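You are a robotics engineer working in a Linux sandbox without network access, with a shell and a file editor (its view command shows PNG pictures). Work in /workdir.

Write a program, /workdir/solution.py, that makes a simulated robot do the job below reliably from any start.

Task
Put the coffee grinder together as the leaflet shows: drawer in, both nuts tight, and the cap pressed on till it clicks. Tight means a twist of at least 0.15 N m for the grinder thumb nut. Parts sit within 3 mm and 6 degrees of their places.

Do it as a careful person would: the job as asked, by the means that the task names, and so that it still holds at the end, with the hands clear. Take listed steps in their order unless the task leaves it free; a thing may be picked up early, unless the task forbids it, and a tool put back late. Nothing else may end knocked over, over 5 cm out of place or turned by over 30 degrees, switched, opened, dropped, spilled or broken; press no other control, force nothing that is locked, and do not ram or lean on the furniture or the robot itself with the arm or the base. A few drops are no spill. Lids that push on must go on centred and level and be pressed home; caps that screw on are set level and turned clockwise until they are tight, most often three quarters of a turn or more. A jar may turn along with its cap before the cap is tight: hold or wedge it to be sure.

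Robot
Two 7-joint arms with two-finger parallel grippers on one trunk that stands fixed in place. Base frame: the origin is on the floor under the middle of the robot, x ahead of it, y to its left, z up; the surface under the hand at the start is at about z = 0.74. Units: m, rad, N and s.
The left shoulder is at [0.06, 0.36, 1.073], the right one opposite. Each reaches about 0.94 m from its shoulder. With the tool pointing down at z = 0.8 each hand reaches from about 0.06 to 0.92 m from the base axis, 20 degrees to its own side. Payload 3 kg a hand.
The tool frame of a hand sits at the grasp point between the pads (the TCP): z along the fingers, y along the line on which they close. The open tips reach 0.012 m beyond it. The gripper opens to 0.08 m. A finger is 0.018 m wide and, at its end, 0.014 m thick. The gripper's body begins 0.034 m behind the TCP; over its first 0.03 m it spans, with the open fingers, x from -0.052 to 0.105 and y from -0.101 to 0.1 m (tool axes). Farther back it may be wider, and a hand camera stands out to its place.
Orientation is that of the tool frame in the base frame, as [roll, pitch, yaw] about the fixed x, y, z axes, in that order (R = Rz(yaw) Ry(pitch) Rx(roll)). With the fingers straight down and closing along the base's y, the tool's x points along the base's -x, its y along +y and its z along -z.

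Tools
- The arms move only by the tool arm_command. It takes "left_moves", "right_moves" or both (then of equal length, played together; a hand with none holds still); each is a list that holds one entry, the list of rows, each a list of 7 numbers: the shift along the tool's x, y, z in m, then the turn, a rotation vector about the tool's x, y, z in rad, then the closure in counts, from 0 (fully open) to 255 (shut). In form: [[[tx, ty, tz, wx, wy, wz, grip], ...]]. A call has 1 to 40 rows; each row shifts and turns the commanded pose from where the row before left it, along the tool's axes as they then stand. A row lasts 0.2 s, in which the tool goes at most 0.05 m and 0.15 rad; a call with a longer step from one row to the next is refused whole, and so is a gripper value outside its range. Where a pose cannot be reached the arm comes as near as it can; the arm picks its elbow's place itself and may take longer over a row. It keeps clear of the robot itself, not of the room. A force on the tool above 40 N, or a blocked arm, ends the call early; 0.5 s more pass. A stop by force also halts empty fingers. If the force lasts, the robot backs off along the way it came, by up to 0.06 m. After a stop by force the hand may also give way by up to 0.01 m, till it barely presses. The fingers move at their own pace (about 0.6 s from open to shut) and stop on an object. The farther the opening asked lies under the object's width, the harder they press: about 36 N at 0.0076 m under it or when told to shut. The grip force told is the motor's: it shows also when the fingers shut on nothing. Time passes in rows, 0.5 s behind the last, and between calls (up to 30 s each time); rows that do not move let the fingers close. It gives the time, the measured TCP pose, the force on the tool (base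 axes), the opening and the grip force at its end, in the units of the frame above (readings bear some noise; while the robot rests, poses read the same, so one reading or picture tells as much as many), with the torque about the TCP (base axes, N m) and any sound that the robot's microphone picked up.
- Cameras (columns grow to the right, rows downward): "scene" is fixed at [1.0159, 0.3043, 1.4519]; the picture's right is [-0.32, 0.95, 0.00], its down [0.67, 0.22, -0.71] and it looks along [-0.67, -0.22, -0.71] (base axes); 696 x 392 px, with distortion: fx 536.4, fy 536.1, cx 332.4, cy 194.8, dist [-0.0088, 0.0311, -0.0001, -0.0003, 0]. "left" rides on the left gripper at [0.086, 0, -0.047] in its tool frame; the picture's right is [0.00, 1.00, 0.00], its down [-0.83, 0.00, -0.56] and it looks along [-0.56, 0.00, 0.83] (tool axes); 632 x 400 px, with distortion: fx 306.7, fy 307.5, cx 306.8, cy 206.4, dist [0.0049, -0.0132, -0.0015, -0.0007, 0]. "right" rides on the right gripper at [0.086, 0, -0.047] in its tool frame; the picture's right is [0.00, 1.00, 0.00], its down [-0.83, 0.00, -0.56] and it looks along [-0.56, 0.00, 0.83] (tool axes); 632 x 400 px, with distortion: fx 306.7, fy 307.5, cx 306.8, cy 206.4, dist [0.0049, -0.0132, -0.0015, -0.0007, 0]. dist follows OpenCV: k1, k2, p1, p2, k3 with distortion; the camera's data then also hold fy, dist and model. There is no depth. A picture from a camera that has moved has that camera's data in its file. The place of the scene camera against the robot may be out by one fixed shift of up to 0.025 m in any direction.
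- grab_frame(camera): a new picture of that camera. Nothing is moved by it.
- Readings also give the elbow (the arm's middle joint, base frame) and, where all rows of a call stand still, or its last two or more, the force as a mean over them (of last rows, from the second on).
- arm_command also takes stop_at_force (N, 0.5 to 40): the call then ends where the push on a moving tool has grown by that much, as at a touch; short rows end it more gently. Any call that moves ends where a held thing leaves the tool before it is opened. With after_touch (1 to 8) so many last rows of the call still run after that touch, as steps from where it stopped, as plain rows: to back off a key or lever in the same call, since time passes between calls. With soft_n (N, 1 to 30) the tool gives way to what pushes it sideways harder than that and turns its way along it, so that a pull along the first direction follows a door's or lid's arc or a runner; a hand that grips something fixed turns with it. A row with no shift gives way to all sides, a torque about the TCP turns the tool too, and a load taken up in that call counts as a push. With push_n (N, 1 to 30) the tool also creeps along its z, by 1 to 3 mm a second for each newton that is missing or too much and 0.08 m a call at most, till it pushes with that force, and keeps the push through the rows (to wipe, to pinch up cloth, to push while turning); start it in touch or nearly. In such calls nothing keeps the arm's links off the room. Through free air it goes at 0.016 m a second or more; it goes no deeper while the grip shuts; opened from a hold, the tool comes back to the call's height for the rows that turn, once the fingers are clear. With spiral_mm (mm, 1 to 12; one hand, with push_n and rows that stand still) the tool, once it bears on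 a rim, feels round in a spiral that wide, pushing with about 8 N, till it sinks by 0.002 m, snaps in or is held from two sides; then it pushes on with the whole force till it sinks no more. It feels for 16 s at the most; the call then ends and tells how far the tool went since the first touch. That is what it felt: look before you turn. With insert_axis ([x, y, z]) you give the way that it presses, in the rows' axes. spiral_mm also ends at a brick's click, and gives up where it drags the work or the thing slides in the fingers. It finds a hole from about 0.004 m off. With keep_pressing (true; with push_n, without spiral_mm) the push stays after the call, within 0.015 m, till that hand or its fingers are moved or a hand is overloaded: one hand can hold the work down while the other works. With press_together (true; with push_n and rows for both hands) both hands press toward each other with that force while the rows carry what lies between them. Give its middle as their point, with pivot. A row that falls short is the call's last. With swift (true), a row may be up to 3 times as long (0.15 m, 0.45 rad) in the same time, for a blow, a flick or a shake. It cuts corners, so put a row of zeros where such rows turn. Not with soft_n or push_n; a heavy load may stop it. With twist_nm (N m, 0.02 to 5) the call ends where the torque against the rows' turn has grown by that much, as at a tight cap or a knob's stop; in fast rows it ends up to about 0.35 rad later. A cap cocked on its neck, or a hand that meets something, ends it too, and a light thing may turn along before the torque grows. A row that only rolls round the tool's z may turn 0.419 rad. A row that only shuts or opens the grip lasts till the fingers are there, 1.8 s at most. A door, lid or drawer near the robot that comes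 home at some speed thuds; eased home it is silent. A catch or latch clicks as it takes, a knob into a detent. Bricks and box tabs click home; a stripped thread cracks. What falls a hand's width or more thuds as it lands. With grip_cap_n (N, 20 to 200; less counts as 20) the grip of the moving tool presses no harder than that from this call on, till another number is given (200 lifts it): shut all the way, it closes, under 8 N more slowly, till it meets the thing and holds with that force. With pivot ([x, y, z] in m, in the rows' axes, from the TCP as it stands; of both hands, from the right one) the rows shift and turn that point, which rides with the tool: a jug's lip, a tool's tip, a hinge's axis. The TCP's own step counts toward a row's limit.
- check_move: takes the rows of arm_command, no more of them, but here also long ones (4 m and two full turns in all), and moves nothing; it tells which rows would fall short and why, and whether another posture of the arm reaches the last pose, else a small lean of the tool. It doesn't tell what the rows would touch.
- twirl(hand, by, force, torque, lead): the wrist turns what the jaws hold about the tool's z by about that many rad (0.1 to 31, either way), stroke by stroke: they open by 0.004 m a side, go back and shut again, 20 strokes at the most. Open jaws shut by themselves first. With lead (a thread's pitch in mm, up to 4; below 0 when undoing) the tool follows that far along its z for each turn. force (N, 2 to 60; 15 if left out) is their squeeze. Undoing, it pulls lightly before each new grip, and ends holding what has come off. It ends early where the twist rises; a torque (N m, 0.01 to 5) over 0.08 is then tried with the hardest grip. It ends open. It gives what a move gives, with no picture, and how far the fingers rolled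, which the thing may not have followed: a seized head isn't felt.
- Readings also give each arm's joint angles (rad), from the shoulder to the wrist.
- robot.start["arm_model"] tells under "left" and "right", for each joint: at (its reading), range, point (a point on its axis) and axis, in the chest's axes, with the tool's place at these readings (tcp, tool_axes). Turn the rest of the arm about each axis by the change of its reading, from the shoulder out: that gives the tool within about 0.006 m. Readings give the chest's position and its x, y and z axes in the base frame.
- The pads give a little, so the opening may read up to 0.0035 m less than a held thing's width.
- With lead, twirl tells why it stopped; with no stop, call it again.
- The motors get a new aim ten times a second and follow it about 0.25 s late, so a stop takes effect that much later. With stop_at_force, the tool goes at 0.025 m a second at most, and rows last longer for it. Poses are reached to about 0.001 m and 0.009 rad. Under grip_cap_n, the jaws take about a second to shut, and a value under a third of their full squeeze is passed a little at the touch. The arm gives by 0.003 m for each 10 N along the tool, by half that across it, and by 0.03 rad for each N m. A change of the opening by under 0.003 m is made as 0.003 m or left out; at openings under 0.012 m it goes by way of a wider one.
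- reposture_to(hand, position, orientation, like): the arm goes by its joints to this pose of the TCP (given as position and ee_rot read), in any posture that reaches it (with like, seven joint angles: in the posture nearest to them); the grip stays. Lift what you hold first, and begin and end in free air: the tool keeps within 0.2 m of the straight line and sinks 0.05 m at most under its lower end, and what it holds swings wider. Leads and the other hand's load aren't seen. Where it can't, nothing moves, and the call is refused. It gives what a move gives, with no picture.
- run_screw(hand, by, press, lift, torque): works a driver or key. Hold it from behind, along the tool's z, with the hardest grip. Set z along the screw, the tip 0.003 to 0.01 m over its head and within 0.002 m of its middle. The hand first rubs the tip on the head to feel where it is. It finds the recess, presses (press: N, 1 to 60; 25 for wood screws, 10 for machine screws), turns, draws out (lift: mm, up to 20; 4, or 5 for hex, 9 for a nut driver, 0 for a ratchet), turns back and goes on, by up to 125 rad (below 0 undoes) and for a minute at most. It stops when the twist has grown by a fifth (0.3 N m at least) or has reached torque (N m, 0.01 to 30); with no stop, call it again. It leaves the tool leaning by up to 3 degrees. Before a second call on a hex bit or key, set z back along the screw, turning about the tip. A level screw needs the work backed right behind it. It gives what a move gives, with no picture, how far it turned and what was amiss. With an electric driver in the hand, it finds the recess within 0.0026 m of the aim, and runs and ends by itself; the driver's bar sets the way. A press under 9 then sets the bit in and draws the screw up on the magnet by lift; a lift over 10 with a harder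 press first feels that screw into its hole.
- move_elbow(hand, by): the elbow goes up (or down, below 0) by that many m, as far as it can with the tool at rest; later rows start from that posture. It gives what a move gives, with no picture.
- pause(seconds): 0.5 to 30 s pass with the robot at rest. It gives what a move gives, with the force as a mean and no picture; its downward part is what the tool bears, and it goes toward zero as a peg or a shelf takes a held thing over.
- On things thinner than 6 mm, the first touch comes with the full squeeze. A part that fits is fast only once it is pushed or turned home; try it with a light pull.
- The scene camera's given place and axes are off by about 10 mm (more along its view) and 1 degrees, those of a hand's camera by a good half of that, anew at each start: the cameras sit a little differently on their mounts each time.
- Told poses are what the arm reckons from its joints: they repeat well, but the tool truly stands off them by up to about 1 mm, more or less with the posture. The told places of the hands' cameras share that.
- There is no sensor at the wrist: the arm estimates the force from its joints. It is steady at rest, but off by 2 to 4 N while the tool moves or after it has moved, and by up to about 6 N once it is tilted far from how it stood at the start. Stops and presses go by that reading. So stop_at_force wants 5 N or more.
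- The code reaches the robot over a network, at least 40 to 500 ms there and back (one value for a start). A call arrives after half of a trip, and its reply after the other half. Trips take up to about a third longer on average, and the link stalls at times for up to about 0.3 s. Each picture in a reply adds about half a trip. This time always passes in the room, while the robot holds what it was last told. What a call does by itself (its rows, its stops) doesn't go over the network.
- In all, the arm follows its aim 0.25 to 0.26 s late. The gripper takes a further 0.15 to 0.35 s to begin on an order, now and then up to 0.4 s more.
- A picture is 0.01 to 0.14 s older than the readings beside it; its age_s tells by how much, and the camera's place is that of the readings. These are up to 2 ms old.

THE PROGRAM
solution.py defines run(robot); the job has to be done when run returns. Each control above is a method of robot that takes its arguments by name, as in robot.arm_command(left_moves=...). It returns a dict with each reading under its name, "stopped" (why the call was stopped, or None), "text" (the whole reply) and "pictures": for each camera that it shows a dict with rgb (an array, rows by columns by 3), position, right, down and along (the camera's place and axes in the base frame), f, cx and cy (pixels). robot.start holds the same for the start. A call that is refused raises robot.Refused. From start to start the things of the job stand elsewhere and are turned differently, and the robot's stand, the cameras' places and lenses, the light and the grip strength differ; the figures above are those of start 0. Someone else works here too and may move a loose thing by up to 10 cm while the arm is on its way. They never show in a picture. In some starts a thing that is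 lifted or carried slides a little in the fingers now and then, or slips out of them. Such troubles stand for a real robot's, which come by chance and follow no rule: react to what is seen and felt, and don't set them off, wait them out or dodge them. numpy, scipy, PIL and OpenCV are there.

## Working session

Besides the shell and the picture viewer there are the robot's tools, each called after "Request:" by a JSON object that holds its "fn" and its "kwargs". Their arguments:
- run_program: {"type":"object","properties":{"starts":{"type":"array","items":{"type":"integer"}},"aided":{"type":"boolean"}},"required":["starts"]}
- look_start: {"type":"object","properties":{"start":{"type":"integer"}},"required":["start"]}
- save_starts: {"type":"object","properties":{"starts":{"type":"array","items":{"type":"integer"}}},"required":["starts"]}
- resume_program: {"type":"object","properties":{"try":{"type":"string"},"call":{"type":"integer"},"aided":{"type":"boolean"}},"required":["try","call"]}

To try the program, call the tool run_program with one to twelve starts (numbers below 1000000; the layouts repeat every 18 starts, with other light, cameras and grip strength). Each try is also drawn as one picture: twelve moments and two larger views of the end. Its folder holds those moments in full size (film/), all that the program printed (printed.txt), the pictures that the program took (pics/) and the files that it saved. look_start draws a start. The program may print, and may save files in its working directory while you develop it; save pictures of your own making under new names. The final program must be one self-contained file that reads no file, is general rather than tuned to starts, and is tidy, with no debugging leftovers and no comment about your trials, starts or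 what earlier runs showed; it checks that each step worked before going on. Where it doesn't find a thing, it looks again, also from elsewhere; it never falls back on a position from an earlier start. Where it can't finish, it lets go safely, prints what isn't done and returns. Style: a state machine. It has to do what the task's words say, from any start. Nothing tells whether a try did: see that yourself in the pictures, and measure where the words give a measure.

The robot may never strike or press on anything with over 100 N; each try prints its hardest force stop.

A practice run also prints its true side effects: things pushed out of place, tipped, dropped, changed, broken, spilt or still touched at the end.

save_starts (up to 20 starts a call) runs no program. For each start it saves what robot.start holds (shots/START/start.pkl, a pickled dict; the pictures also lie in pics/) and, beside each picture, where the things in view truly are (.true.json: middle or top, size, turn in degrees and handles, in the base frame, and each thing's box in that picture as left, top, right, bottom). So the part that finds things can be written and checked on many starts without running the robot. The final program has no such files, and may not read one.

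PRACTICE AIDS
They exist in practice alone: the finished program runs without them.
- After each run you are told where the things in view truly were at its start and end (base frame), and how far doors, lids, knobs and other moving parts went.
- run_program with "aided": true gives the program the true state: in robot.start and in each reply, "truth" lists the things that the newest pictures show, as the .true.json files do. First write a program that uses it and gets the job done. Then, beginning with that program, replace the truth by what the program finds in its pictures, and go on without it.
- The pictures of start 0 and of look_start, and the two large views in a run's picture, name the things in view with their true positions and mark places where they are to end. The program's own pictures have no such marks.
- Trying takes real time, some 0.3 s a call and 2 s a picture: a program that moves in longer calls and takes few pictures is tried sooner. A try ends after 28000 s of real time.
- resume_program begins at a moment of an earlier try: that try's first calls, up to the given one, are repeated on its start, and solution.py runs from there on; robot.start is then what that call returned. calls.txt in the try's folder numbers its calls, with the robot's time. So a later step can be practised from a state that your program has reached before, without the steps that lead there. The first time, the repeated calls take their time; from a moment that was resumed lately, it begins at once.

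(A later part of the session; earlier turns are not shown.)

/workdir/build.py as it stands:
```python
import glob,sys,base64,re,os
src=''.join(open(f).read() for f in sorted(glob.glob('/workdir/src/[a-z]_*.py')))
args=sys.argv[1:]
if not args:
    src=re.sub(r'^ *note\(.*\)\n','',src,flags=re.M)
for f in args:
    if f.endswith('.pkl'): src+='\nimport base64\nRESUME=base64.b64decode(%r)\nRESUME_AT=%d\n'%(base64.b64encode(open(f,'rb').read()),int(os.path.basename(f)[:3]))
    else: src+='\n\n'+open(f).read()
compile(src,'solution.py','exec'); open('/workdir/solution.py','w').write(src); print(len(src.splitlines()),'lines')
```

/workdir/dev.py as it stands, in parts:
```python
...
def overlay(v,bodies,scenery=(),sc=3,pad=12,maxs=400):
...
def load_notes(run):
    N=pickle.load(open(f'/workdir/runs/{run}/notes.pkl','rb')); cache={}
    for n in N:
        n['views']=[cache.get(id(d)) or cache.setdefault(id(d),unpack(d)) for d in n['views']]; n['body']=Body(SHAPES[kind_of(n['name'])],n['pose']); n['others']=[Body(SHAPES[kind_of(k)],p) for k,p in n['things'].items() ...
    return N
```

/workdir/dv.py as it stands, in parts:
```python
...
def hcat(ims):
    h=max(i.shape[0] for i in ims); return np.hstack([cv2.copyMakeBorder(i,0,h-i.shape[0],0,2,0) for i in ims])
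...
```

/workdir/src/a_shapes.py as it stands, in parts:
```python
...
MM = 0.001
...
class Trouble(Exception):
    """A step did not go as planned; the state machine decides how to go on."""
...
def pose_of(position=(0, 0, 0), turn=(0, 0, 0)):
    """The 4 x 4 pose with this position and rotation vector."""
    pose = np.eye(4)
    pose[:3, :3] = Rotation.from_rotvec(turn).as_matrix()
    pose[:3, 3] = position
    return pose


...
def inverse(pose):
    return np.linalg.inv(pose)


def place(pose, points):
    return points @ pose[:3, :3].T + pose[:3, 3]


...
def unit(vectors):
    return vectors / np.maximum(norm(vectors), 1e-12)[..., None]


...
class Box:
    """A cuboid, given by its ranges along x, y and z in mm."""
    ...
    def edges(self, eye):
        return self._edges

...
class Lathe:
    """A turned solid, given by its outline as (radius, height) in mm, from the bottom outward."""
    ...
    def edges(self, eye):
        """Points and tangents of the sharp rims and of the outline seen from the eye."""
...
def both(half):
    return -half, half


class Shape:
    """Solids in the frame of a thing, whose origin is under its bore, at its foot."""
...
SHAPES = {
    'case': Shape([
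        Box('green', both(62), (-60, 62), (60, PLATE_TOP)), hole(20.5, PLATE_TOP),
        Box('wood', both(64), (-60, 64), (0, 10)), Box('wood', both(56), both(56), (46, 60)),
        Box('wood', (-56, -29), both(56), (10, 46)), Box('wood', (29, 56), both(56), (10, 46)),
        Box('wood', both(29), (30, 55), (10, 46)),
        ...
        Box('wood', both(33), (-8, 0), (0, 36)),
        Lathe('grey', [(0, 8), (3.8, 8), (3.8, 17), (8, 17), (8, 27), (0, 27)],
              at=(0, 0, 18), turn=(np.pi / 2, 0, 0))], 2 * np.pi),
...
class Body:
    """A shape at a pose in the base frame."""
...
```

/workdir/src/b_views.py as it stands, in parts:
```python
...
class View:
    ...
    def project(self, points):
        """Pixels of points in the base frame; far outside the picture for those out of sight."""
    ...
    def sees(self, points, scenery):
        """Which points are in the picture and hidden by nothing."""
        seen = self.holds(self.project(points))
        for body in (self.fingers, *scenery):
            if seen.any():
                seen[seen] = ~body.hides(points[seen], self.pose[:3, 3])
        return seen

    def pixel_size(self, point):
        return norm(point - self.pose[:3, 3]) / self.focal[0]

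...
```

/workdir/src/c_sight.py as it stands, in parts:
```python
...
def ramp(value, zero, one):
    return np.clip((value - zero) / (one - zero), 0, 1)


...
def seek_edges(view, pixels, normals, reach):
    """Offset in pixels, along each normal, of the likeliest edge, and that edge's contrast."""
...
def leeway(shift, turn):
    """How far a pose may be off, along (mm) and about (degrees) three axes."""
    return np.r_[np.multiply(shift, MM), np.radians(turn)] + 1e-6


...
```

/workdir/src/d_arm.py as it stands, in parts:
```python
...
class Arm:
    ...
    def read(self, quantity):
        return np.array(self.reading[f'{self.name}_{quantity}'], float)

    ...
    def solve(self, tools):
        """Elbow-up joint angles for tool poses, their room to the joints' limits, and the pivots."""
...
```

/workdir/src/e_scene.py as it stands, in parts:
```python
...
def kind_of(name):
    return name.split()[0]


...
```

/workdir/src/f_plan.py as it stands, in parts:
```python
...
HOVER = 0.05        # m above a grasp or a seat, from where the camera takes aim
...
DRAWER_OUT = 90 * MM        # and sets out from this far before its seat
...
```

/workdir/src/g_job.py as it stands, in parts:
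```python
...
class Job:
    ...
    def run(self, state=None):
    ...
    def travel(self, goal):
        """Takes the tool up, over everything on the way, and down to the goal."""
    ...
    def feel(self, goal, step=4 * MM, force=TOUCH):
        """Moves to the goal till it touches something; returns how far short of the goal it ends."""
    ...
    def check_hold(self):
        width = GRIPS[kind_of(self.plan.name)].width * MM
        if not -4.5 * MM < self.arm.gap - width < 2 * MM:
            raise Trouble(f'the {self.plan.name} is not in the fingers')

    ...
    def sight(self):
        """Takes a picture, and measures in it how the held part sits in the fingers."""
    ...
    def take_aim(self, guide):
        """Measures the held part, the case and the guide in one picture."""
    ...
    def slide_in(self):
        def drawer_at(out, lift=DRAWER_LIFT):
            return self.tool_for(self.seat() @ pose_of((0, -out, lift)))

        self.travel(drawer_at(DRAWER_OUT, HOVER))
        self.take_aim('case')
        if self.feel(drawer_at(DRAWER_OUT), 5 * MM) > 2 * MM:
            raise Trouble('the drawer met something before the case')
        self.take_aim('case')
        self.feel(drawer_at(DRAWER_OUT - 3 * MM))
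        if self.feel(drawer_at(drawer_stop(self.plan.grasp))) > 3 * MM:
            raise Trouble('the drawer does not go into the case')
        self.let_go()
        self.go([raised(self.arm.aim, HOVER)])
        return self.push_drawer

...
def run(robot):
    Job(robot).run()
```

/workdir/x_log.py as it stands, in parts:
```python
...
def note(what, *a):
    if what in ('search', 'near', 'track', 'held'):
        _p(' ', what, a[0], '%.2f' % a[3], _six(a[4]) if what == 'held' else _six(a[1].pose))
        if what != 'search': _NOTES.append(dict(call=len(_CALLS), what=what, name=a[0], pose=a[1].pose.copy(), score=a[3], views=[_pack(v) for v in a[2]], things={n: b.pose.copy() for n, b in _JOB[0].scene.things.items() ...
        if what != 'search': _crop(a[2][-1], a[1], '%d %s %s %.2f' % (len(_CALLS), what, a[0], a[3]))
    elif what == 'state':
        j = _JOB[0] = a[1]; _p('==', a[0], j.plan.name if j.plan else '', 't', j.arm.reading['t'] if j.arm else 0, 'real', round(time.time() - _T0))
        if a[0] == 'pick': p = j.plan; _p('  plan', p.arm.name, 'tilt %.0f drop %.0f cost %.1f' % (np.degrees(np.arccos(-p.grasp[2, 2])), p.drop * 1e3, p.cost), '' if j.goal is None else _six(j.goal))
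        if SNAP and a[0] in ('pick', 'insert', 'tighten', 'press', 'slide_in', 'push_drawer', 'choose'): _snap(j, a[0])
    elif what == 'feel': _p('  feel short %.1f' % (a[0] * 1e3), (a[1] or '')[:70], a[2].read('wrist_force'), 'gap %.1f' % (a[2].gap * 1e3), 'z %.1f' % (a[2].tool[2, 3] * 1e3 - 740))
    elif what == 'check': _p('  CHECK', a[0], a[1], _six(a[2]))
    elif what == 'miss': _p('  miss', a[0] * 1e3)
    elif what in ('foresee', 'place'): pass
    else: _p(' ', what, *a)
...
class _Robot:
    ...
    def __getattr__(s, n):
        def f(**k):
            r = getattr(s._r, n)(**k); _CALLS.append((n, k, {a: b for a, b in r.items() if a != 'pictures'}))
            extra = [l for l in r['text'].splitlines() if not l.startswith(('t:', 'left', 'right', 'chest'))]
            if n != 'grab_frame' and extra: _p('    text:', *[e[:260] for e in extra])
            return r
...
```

View /workdir/v/a.png

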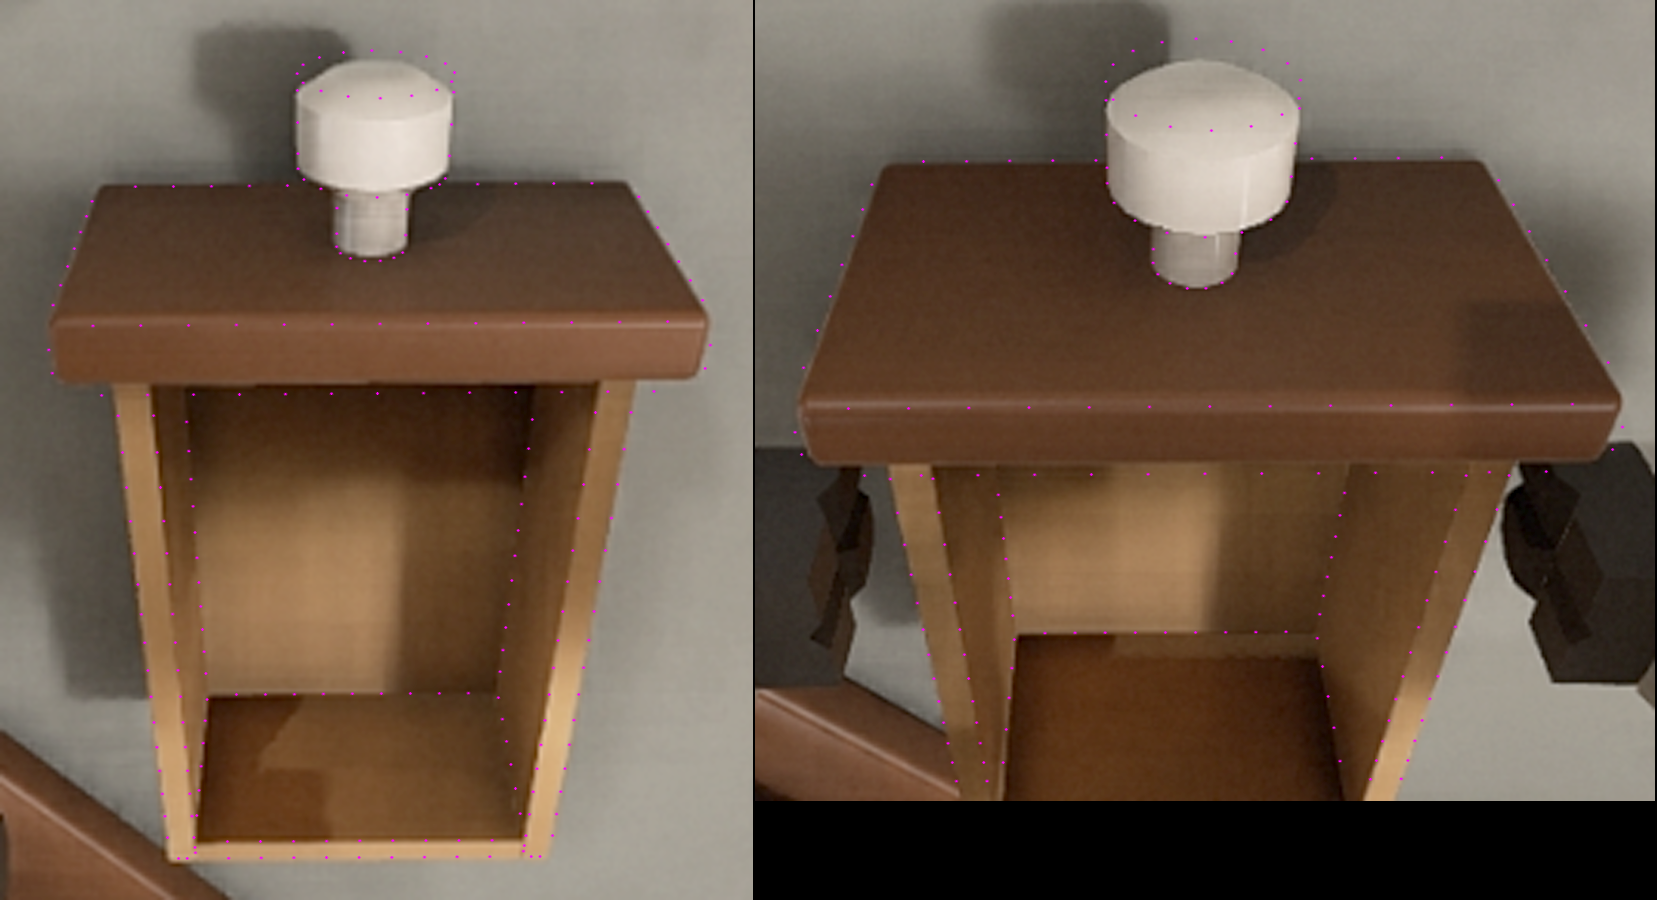

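```bash
cd /workdir; python3 - <<'EOF'
p='src/g_job.py'; s=open(p).read()
s=s.replace("""        self.travel(drawer_at(DRAWER_OUT, HOVER))
        self.take_aim('case')
        if self.feel(drawer_at(DRAWER_OUT), 5 * MM) > 2 * MM:
            raise Trouble('the drawer met something before the case')
        self.take_aim('case')
""","""        self.travel(drawer_at(-0.07, 0.15))      # from lower down, the drawer hides the case
        self.take_aim('case')
        self.travel(drawer_at(DRAWER_OUT, 0.03))
        if self.feel(drawer_at(DRAWER_OUT), 5 * MM) > 2 * MM:
            raise Trouble('the drawer met something before the case')
        self.check_hold()
        self.sight()
""")
open(p,'w').write(s)
p='src/a_shapes.py'; s=open(p).read()
s=s.replace("(8, 17), (8, 27), (0, 27)]","(8, 17), (8, 24.5), (0, 27)]")
open(p,'w').write(s)
EOF
python3 build.py x_log.py runs/010_start0/snaps/048_slide_in.pkl; sed -n 46,50p runs/010_start0/calls.txt
```

```text
1789 lines
46 128.0 s grab_frame
47 129.9 s arm_command
48 131.2 s arm_command
49 134.5 s arm_command
50 134.8 s grab_frame
```

Request:
{"fn": "resume_program", "kwargs": {"try": "010_start0", "call": 48}}

```text
start 0: the program ran to its end; ended at 205 s after 46 calls; force stops 0; side effects: cg spindle is still touched; picture: runs/011_start0/film.png
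truly, at the start (base frame, m): grinder case middle [0.513, -0.052, 0.805], turned -90.0 degrees; grounds drawer middle [0.476, 0.104, 0.758], turned -127.0 degrees; grinding ring middle [0.33, -0.009, 0.752], turned -113.0 degrees; grinder spindle middle [0.632, -0.095, 0.798], turned 180.0 degrees; brass hopper middle [0.654, 0.035, 0.758], turned -9.0 degrees; green bridge middle [0.32, -0.092, 0.756], turned -161.0 degrees; black spacer middle [0.4, 0.01, 0.75], turned 27.0 degrees; grinder crank middle [0.643, 0.161, 0.759], turned 29.0 degrees; grinder thumb nut middle [0.439, 0.199, 0.747], turned 69.0 degrees; grinder thumb nut middle [0.38, 0.111, 0.747], turned -43.0 degrees; red dome cap middle [0.349, 0.049, 0.748], turned 176.0 degrees; grinder leaflet middle [0.533, -0.242, 0.873], turned -179.0 degrees; box leaflet middle [0.58, -0.456, 0.873], turned 0.0 degrees; spindle block middle [0.632, -0.095, 0.75], turned 180.0 degrees; bridge rest middle [0.32, -0.092, 0.746], turned -161.0 degrees; enamel clock face middle [0.845, -0.275, 0.754], turned 180.0 degrees
truly, at the end (base frame, m): grinder case middle [0.505, -0.044, 0.805], turned -180.0 degrees; grounds drawer middle [0.506, -0.014, 0.768], turned -180.0 degrees; grinding ring middle [0.505, -0.042, 0.812], turned -49.0 degrees; grinder spindle middle [0.505, -0.044, 0.876], turned 172.0 degrees; brass hopper middle [0.654, 0.035, 0.758], turned -9.0 degrees; green bridge middle [0.32, -0.092, 0.756], turned -161.0 degrees; black spacer middle [0.4, 0.01, 0.75], turned 27.0 degrees; grinder crank middle [0.643, 0.161, 0.759], turned 29.0 degrees; grinder thumb nut middle [0.439, 0.199, 0.747], turned 69.0 degrees; grinder thumb nut middle [0.38, 0.111, 0.747], turned -43.0 degrees; red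 dome cap middle [0.349, 0.049, 0.748], turned 176.0 degrees; grinder leaflet middle [0.533, -0.242, 0.873], turned -179.0 degrees; spindle block middle [0.632, -0.095, 0.75], turned 180.0 degrees; bridge rest middle [0.32, -0.092, 0.746], turned -161.0 degrees; long minute hand middle [0.847, -0.185, 0.745], turned 90.0 degrees; box leaflet middle [0.58, -0.456, 0.873], turned 0.0 degrees
Trouble: the spindle does not go in
```

```bash
cd /workdir; sed -i "s/(a\[1\] or '')\[:70\]/'STOP' if a[1] else ''/; s/if n != 'grab_frame' and extra:/extra = [e for e in extra if 'changed by as much as was asked' not in e]\n            if n != 'grab_frame' and extra:/" x_log.py; grep -v 'search\|text: stopped in' runs/011_start0/log.txt | sed 's/stopped in row.*much/STOP/' | cut -c1-200
```

```text
48 == slide_in drawer t 131.2 real 356
50   held drawer 0.86 [-0.4  0.7 -0.7  0.6  0.  -0.1]
50   track case 0.80 [ 505.6  -39.6  740.1   -0.1    0.  -179.8]
52   feel short 0.3  [-0.5  1.8 -0.8] gap 54.2 z 45.4
53   held drawer 0.82 [-0.   0.1 -0.1  0.   0.  -0. ]
54   feel short 0.4  [ 0.7  1.3 -1.5] gap 54.2 z 45.4
55   feel short 0.3  [-1.5  1.9 -1.9] gap 54.2 z 44.2
57 == push_drawer drawer t 147.0 real 435
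57   push [1.2 inf 1.8 0.1 0.1]
59   feel short 0.3  [-0.3  1.1 -3. ] gap 0.0 z 31.5
60   feel short 0.7  [-0.6  2.7 -1.4] gap 0.0 z 31.2
61   feel short 0.5  [-1.4  3.7 -0.5] gap 0.0 z 31.0
63 == check drawer t 160.3 real 480
64   track case 0.68 [ 505.6  -42.   739.9   -0.     0.  -179.8]
64   track drawer 0.87 [ 506.    13.7  749.6   -0.1   -0.1 -180. ]
64   CHECK drawer True [-0.6  0.3 -0.3  0.1 -0.1 -0.1]
64 == choose drawer t 160.3 real 482
64 == pick ring t 160.3 real 483
64   plan left tilt 0 drop 0 cost 0.5 
66   near ring 0.82 [330.2  -8.4 739.9  -0.    0.  -13.3]
68   feel short 0.0  [-0.6  2.4 -1.3] gap 54.0 z 25.4
69   track ring 0.75 [330.3  -8.4 740.    0.   -0.  -23. ]
69   miss [-0.  -0.2 -0. ]
71 == insert ring t 170.6 real 518
73   held ring 0.73 [ 0.2  0.4 -0.2  0.   0.5  0. ]
73   track case 0.85 [ 505.4  -40.9  739.9   -0.     0.1 -179.9]
74   feel short -0.4  [-1.8  2.  -3.2] gap 39.4 z 102.6
75   held ring 0.65 [ 0.3  0.1 -0.1  0.   0.1  0. ]
75   track case 0.81 [ 505.7  -41.4  740.3   -0.1    0.1 -179.8]
76   feel short -0.2  [-1.1  2.6 -3.1] gap 39.4 z 99.2
77   feel short 0.3  [-0.7  2.3 -1.6] gap 39.4 z 92.0
78   feel short 0.2  [-1.5  2.  -2.6] gap 39.4 z 86.2
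80   feel short 0.1  [-1.3  0.7 -0.8] gap 47.4 z 116.1
80 == check ring t 186.0 real 582
81   track case 0.83 [ 505.4  -41.   740.    -0.1    0.1 -179.7]
81   track ring 0.77 [ 505.1  -41.4  799.5   -0.4    0.3 -179.7]
81   CHECK ring True [ 0.3  0.3 -0.5 -0.2 -0.3  0. ]
81 == choose ring t 186.0 real 584
81 == pick spindle t 186.0 real 584
81   plan left tilt 0 drop 0 cost 0.0 
83   near spindle 0.77 [632.1 -93.  745.8  -0.   -0.    9.4]
85   feel short -0.1  [-0.7  2.4 -1.4] gap 21.4 z 92.2
86   track spindle 0.60 [632.4 -92.9 746.7  -0.    0.    4.6]
86   miss [ 0.5 -0.1 -0.3]
88 == insert spindle t 196.2 real 614
90   held spindle 0.64 [ 0.9  0.2  0.2 -0.  -0.2 -0. ]
90   track case 0.75 [ 505.6  -40.9  739.9   -0.     0.1 -180. ]
90   track ring 0.80 [ 504.9  -41.3  799.4    0.     0.1 -179.9]
91   feel short -0.6  [-0.5  1.3 -2. ] gap 7.9 z 173.7
92   held spindle 0.66 [-0.6 -0.1 -0.  -0.   0.3  0. ]
92   track case 0.78 [ 505.9  -41.1  740.2   -0.1    0.1 -179.9]
92   track ring 0.54 [ 505.2  -41.6  799.6   -0.     0.1 -179.9]
93   feel short -0.3  [-0.7  0.8 -3.3] gap 7.9 z 170.6
94   feel short 7.2 STOP [-0.7  1.  -2.7] gap 7.9 z 170.3
94 END real 655
```

View /workdir/runs/011_start0/fits0.png

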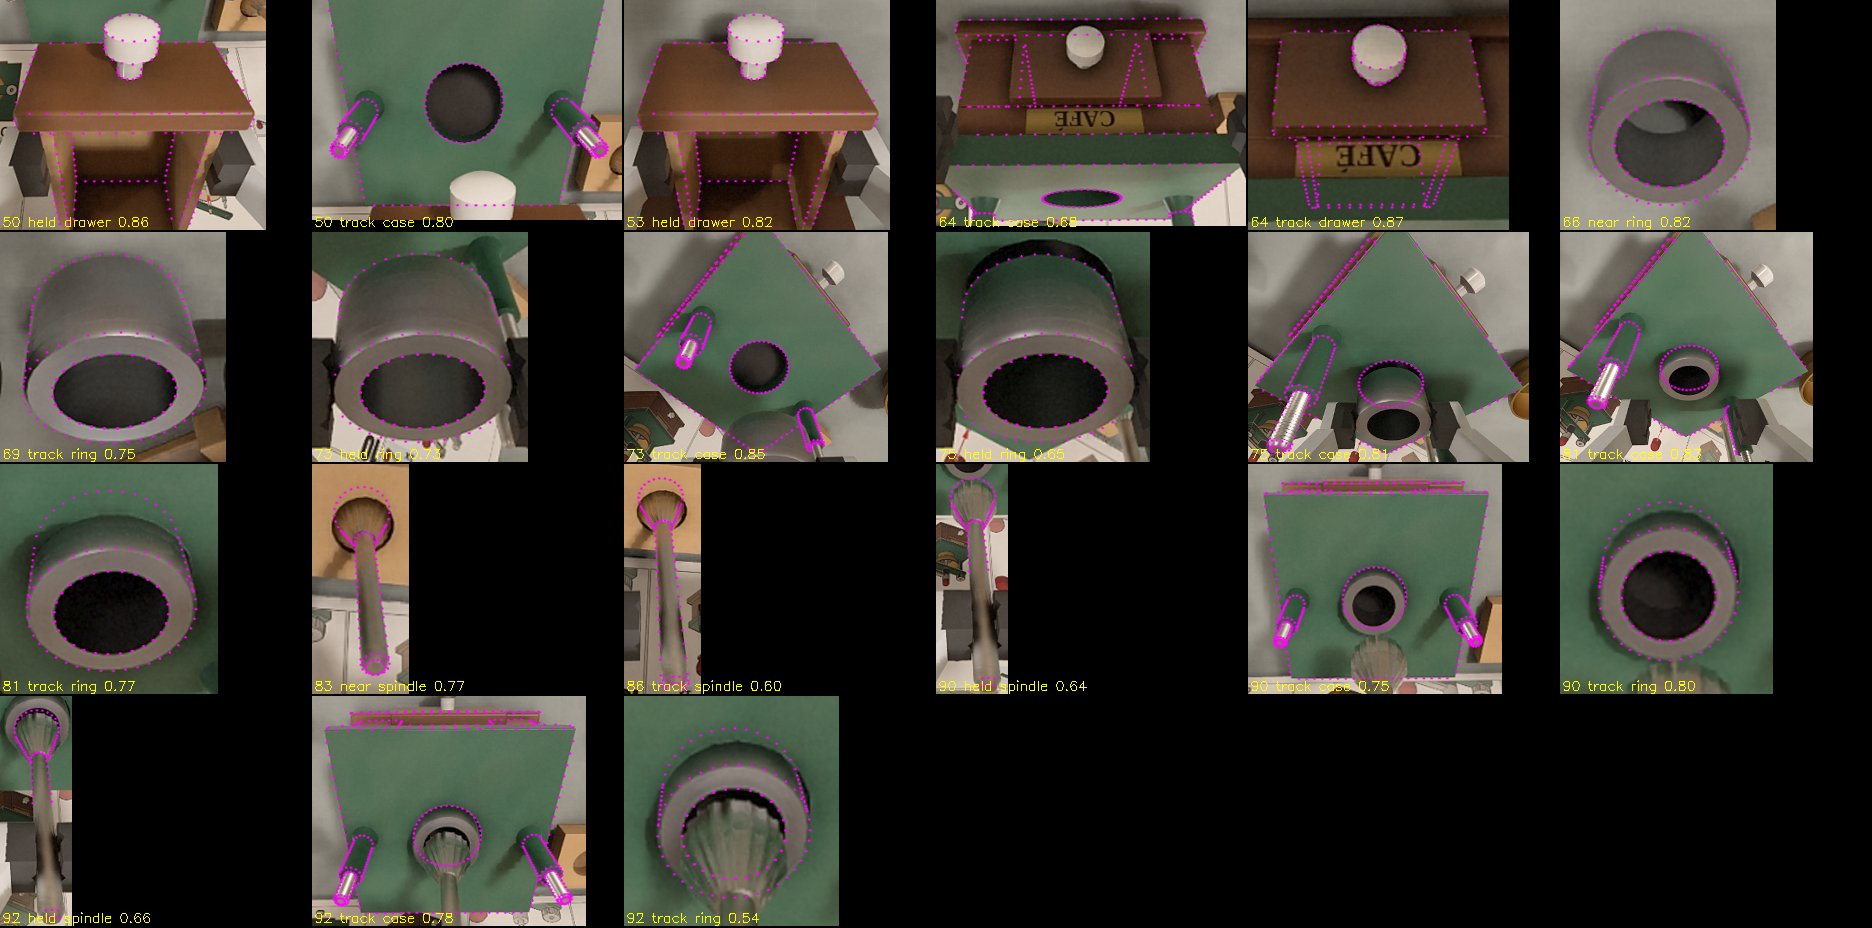

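```bash
cd /workdir; cat > t_n.py <<'EOF'
from dev import *
N=load_notes(sys.argv[1]); ims=[]
for a in sys.argv[3:]:
    c,name=a.split(':'); n=[n for n in N if n['call']==int(c) and n['name'].replace(' ','')==name][0]
    ims.append(overlay(n['views'][-1],[n['body']],n['others'],sc=8,maxs=int(sys.argv[2]),pad=14))
cv2.imwrite('v/a.png',hcat(ims))
EOF
python3 t_n.py 011_start0 1000 83:spindle 86:spindle 90:spindle 92:spindle 92:ring
```

```text
(no output)
```

View /workdir/v/a.png

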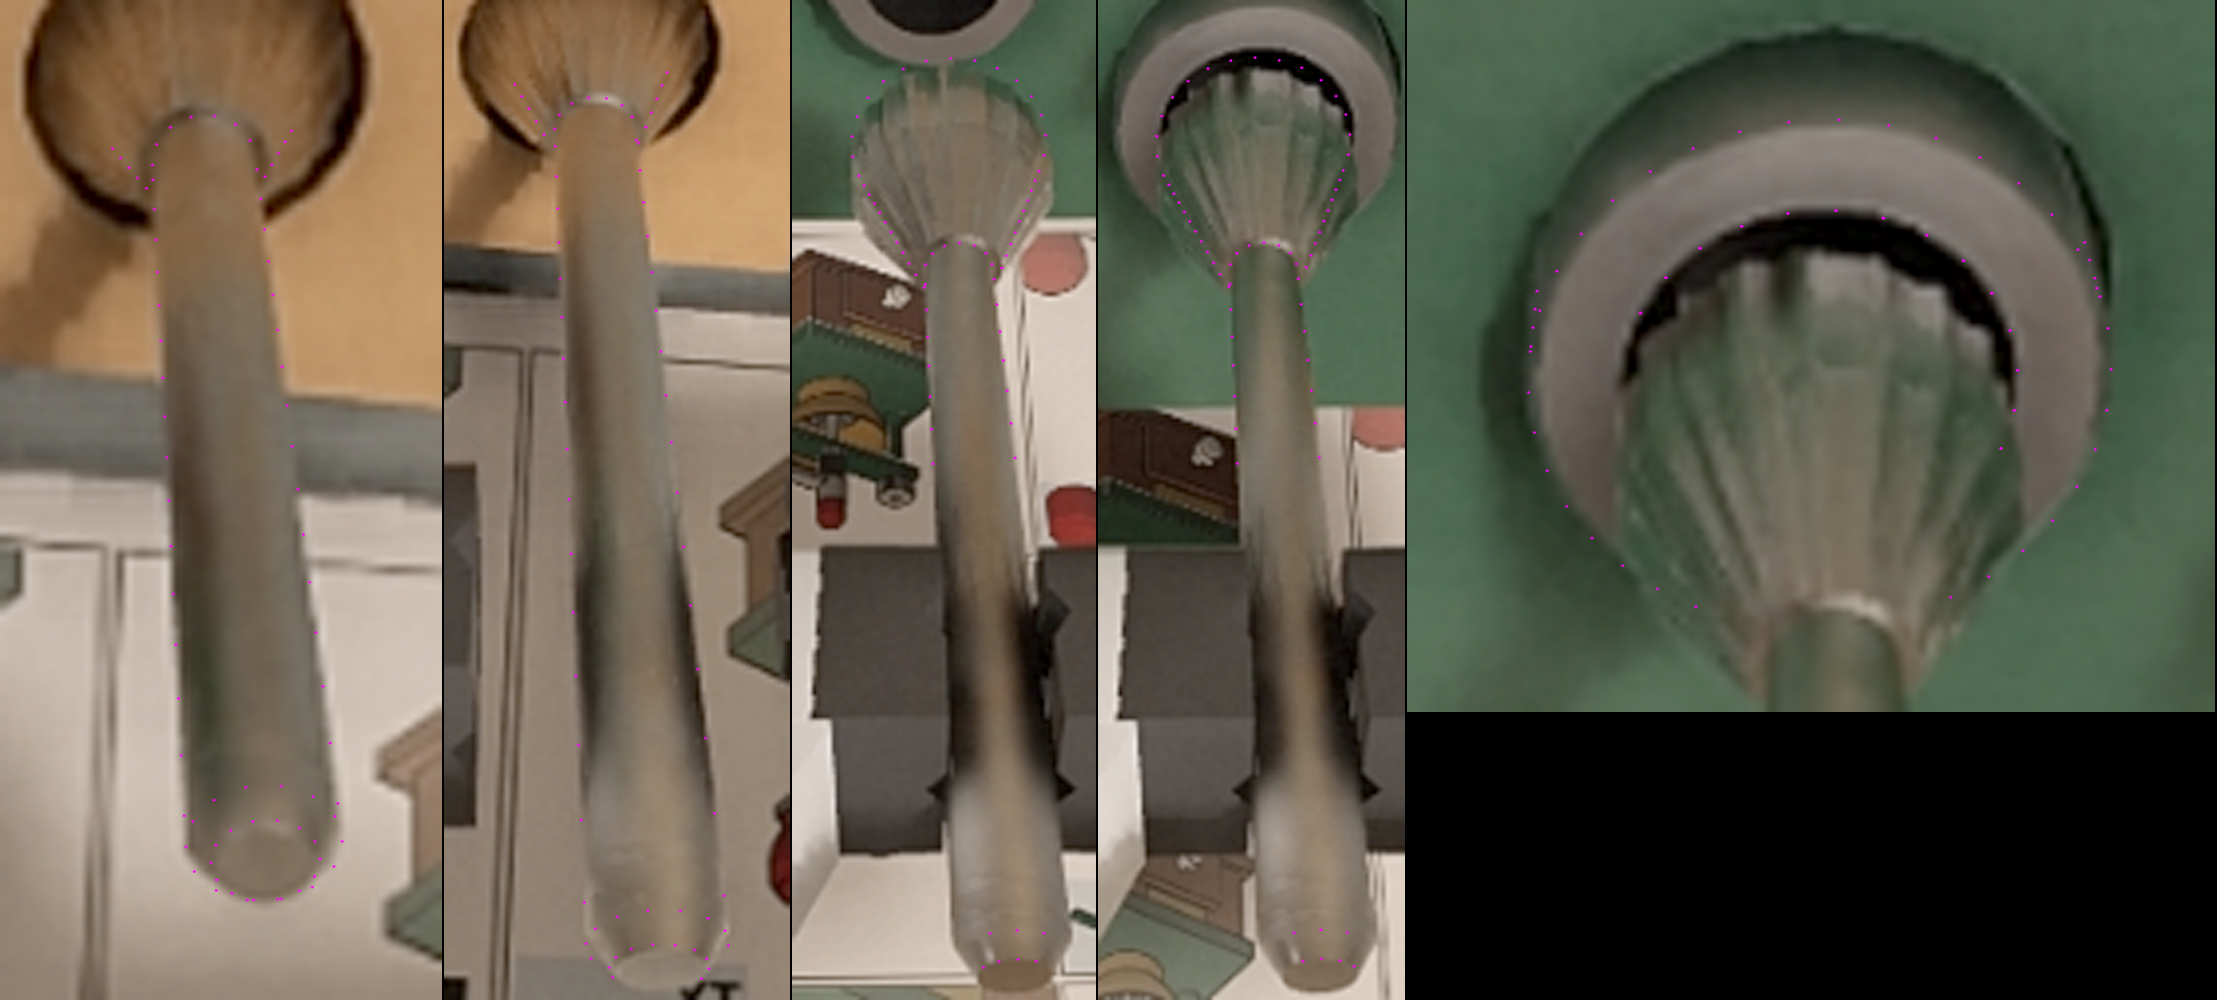

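```bash
cd /workdir; cat > pfit.py <<'EOF'
from dev import *
def pfit(make,p0,sig,groups,reaches=(1.5,1,1,.7,.7,.5),verbose=True):
    """groups: list of (Body pose, [(view, scenery)], doubt)"""
    p=np.array(p0,float); poses=[g[0].copy() for g in groups]; n=len(p); tot=np.zeros(n+6*len(groups)); st=np.r_[np.array(sig,float),np.concatenate([g[2] for g in groups])]**-2.
    for reach in reaches:
        sh=make(*p); shs=[make(*(p+1e-3*e)) for e in np.eye(n)]; H=np.diag(st); g=-st*tot; ms=[]
        for gi,(pose,G) in enumerate(zip(poses,groups)):
            for v,scen in G[1]:
                b=Body(sh,pose); eye=place(inverse(pose),v.pose[:3,3]); L,T=sh.edges(eye); P=place(pose,L); seen=v.sees(P,[b,*scen])
                if seen.sum()<6: continue
                P=P[seen]; uv=v.project(P); run=v.project(place(pose,L[seen]+1e-4*T[seen]))-uv; nr=unit(run[:,::-1]*[-1,1]); span=max(1.5,reach*MM/v.pixel_size(b.middle))
                off,con=seek_edges(v,uv,nr,span); w=ramp(con,.03,.15)/(1+(off/(.3*span))**2); J=np.zeros((len(P),len(tot)))
                for k,s2 in enumerate(shs):
                    L2=s2.edges(eye)[0]
                    if len(L2)==len(L): J[:,k]=((v.project(place(pose,L2[seen]))-uv)*nr).sum(1)/1e-3
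                sl=np.stack([((v.project(P+1e-5*a)-uv)*nr).sum(1) for a in np.eye(3)],1)/1e-5
                J[:,n+6*gi:n+6*gi+6]=np.c_[sl,np.cross(P-pose[:3,3],sl)]; H+=(J.T*w)@J; g+=(J.T*w)@off; ms.append(abs(off[con>.05])*v.pixel_size(b.middle)*1e3)
        d=np.linalg.solve(H,g); tot+=d; p+=d[:n]
        for gi in range(len(poses)):
            x=d[n+6*gi:n+6*gi+6]; c=poses[gi][:3,3]; poses[gi]=pose_of(c+x[:3],x[3:])@pose_of(-c)@poses[gi]
    if verbose:
        print('params',p,'\n    sd',np.sqrt(np.diag(np.linalg.inv(H)))[:n],'median miss mm %.3f'%np.median(np.concatenate(ms)))
        for gi in range(len(poses)): x=tot[n+6*gi:n+6*gi+6]; print('  pose change',x[:3]*1e3,np.degrees(x[3:]))
    return p,poses
def show(make,p,poses,groups,maxs=700,out='v/a.png',k=8):
    sh=make(*p); cv2.imwrite(out,hcat([overlay(v,[Body(sh,P)],scen,sc=8,maxs=maxs,pad=14) for P,G in zip(poses,groups) for v,scen in G[1]][:k]))
def groups_of(runs,kind,whats=('track','held'),upright=leeway((3,3,.4),(.05,.05,3)),held=leeway((3,3,3),(1,1,3))):
    G=[]
    for r in runs:
        for n in load_notes(r):
            if kind_of(n['name'])==kind and n['what'] in whats and n['score']>.3: G.append((n['pose'],[(v,n['others']) for v in n['views']],held if n['what']=='held' else upright))
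    return G
EOF
cat > t_f.py <<'EOF'
from pfit import *
def spindle(R,h,r2,z2,r,ch,rt): return Shape([Lathe(None,[(0,0),(R,0),(R,h),(r2,z2),(r,z2+.01),(r,104-ch),(rt,104),(0,104)])],0)
G=groups_of(['011_start0'],'spindle'); G[0][0][2,3]=.746
p,P=pfit(spindle,[13,6,5,28,3.9,2.5,2.7],[1,3,1,2,.3,2,.5],G); show(spindle,p,P,G,1000)
def ring(R,r,c): return Shape([Lathe('grey',[(r,0),(R,0),(R,24-c),(R-c,24),(r,24)])],0)
G=groups_of(['011_start0'],'ring'); p,P=pfit(ring,[19.8,13.5,.6],[1,1,.5],G); show(ring,p,P,G,500,'v/b.png',5)
def drawer(w,wi,l,f,f0,fh,h): return Shape([Box('wood',(-w,-wi),(0,l),(.5,h)),Box('wood',(wi,w),(0,l),(.5,h)),Box('wood',both(wi),(l-w+wi,l),(.5,h)),Box('wood',both(wi),(0,l-w+wi),(.5,4)),Box('wood',both(f),(f0,0),(0,fh)),SHAPES['drawer'].solids[-1]],2*np.pi)
G=groups_of(['011_start0'],'drawer'); p,P=pfit(drawer,[27.5,23.7,81,33,-8,36,32.5],[1]*7,G)
EOF
OMP_NUM_THREADS=1 python3 t_f.py; head -3 runs/011_start0/calls.txt; tail -2 runs/011_start0/calls.txt
```

```text
params [12.85 10.99  5.07 29.28  3.89  2.63  2.58] 
    sd [0.18 0.86 0.11 0.39 0.06 0.67 0.15] median miss mm 0.191
  pose change [-0.1  -0.14  0.33] [ 0. -0. -0.]
  pose change [-0.25  1.14  0.45] [-0.04  0.1   0.  ]
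  pose change [ 0.27  1.12 -0.05] [ 0.67 -0.31 -0.04]
params [19.29 13.48  0.1 ] 
    sd [0.05 0.05 0.05] median miss mm 0.127
  pose change [ 0.1  -0.05  0.03] [ 0.01 -0.    0.  ]
  pose change [-0.16  0.22  0.18] [ 0.13 -0.03 -0.01]
  pose change [-0.52  0.43  0.42] [ 0.06 -0.   -0.  ]
  pose change [-0.48  0.28  0.48] [-0.   -0.01 -0.04]
  pose change [-0.05  0.07 -0.04] [-0.    0.    0.01]
  pose change [-0.04  0.08  0.01] [-0.  0.  0.]
params [27.59 23.75 81.66 33.08 -7.52 35.48 33.15] 
    sd [0.17 0.12 0.55 0.11 0.09 0.12 0.23] median miss mm 0.086
  pose change [ 0.07  0.18 -0.19] [ 0.45 -0.18 -0.06]
  pose change [ 0.02  0.22 -0.05] [ 0.44 -0.07 -0.02]
  pose change [0.01 0.21 0.19] [0.   0.   0.06]
1 1.3 s arm_command
2 2.2 s arm_command
3 6.5 s arm_command
93 203.8 s arm_command
94 205.3 s arm_command
```

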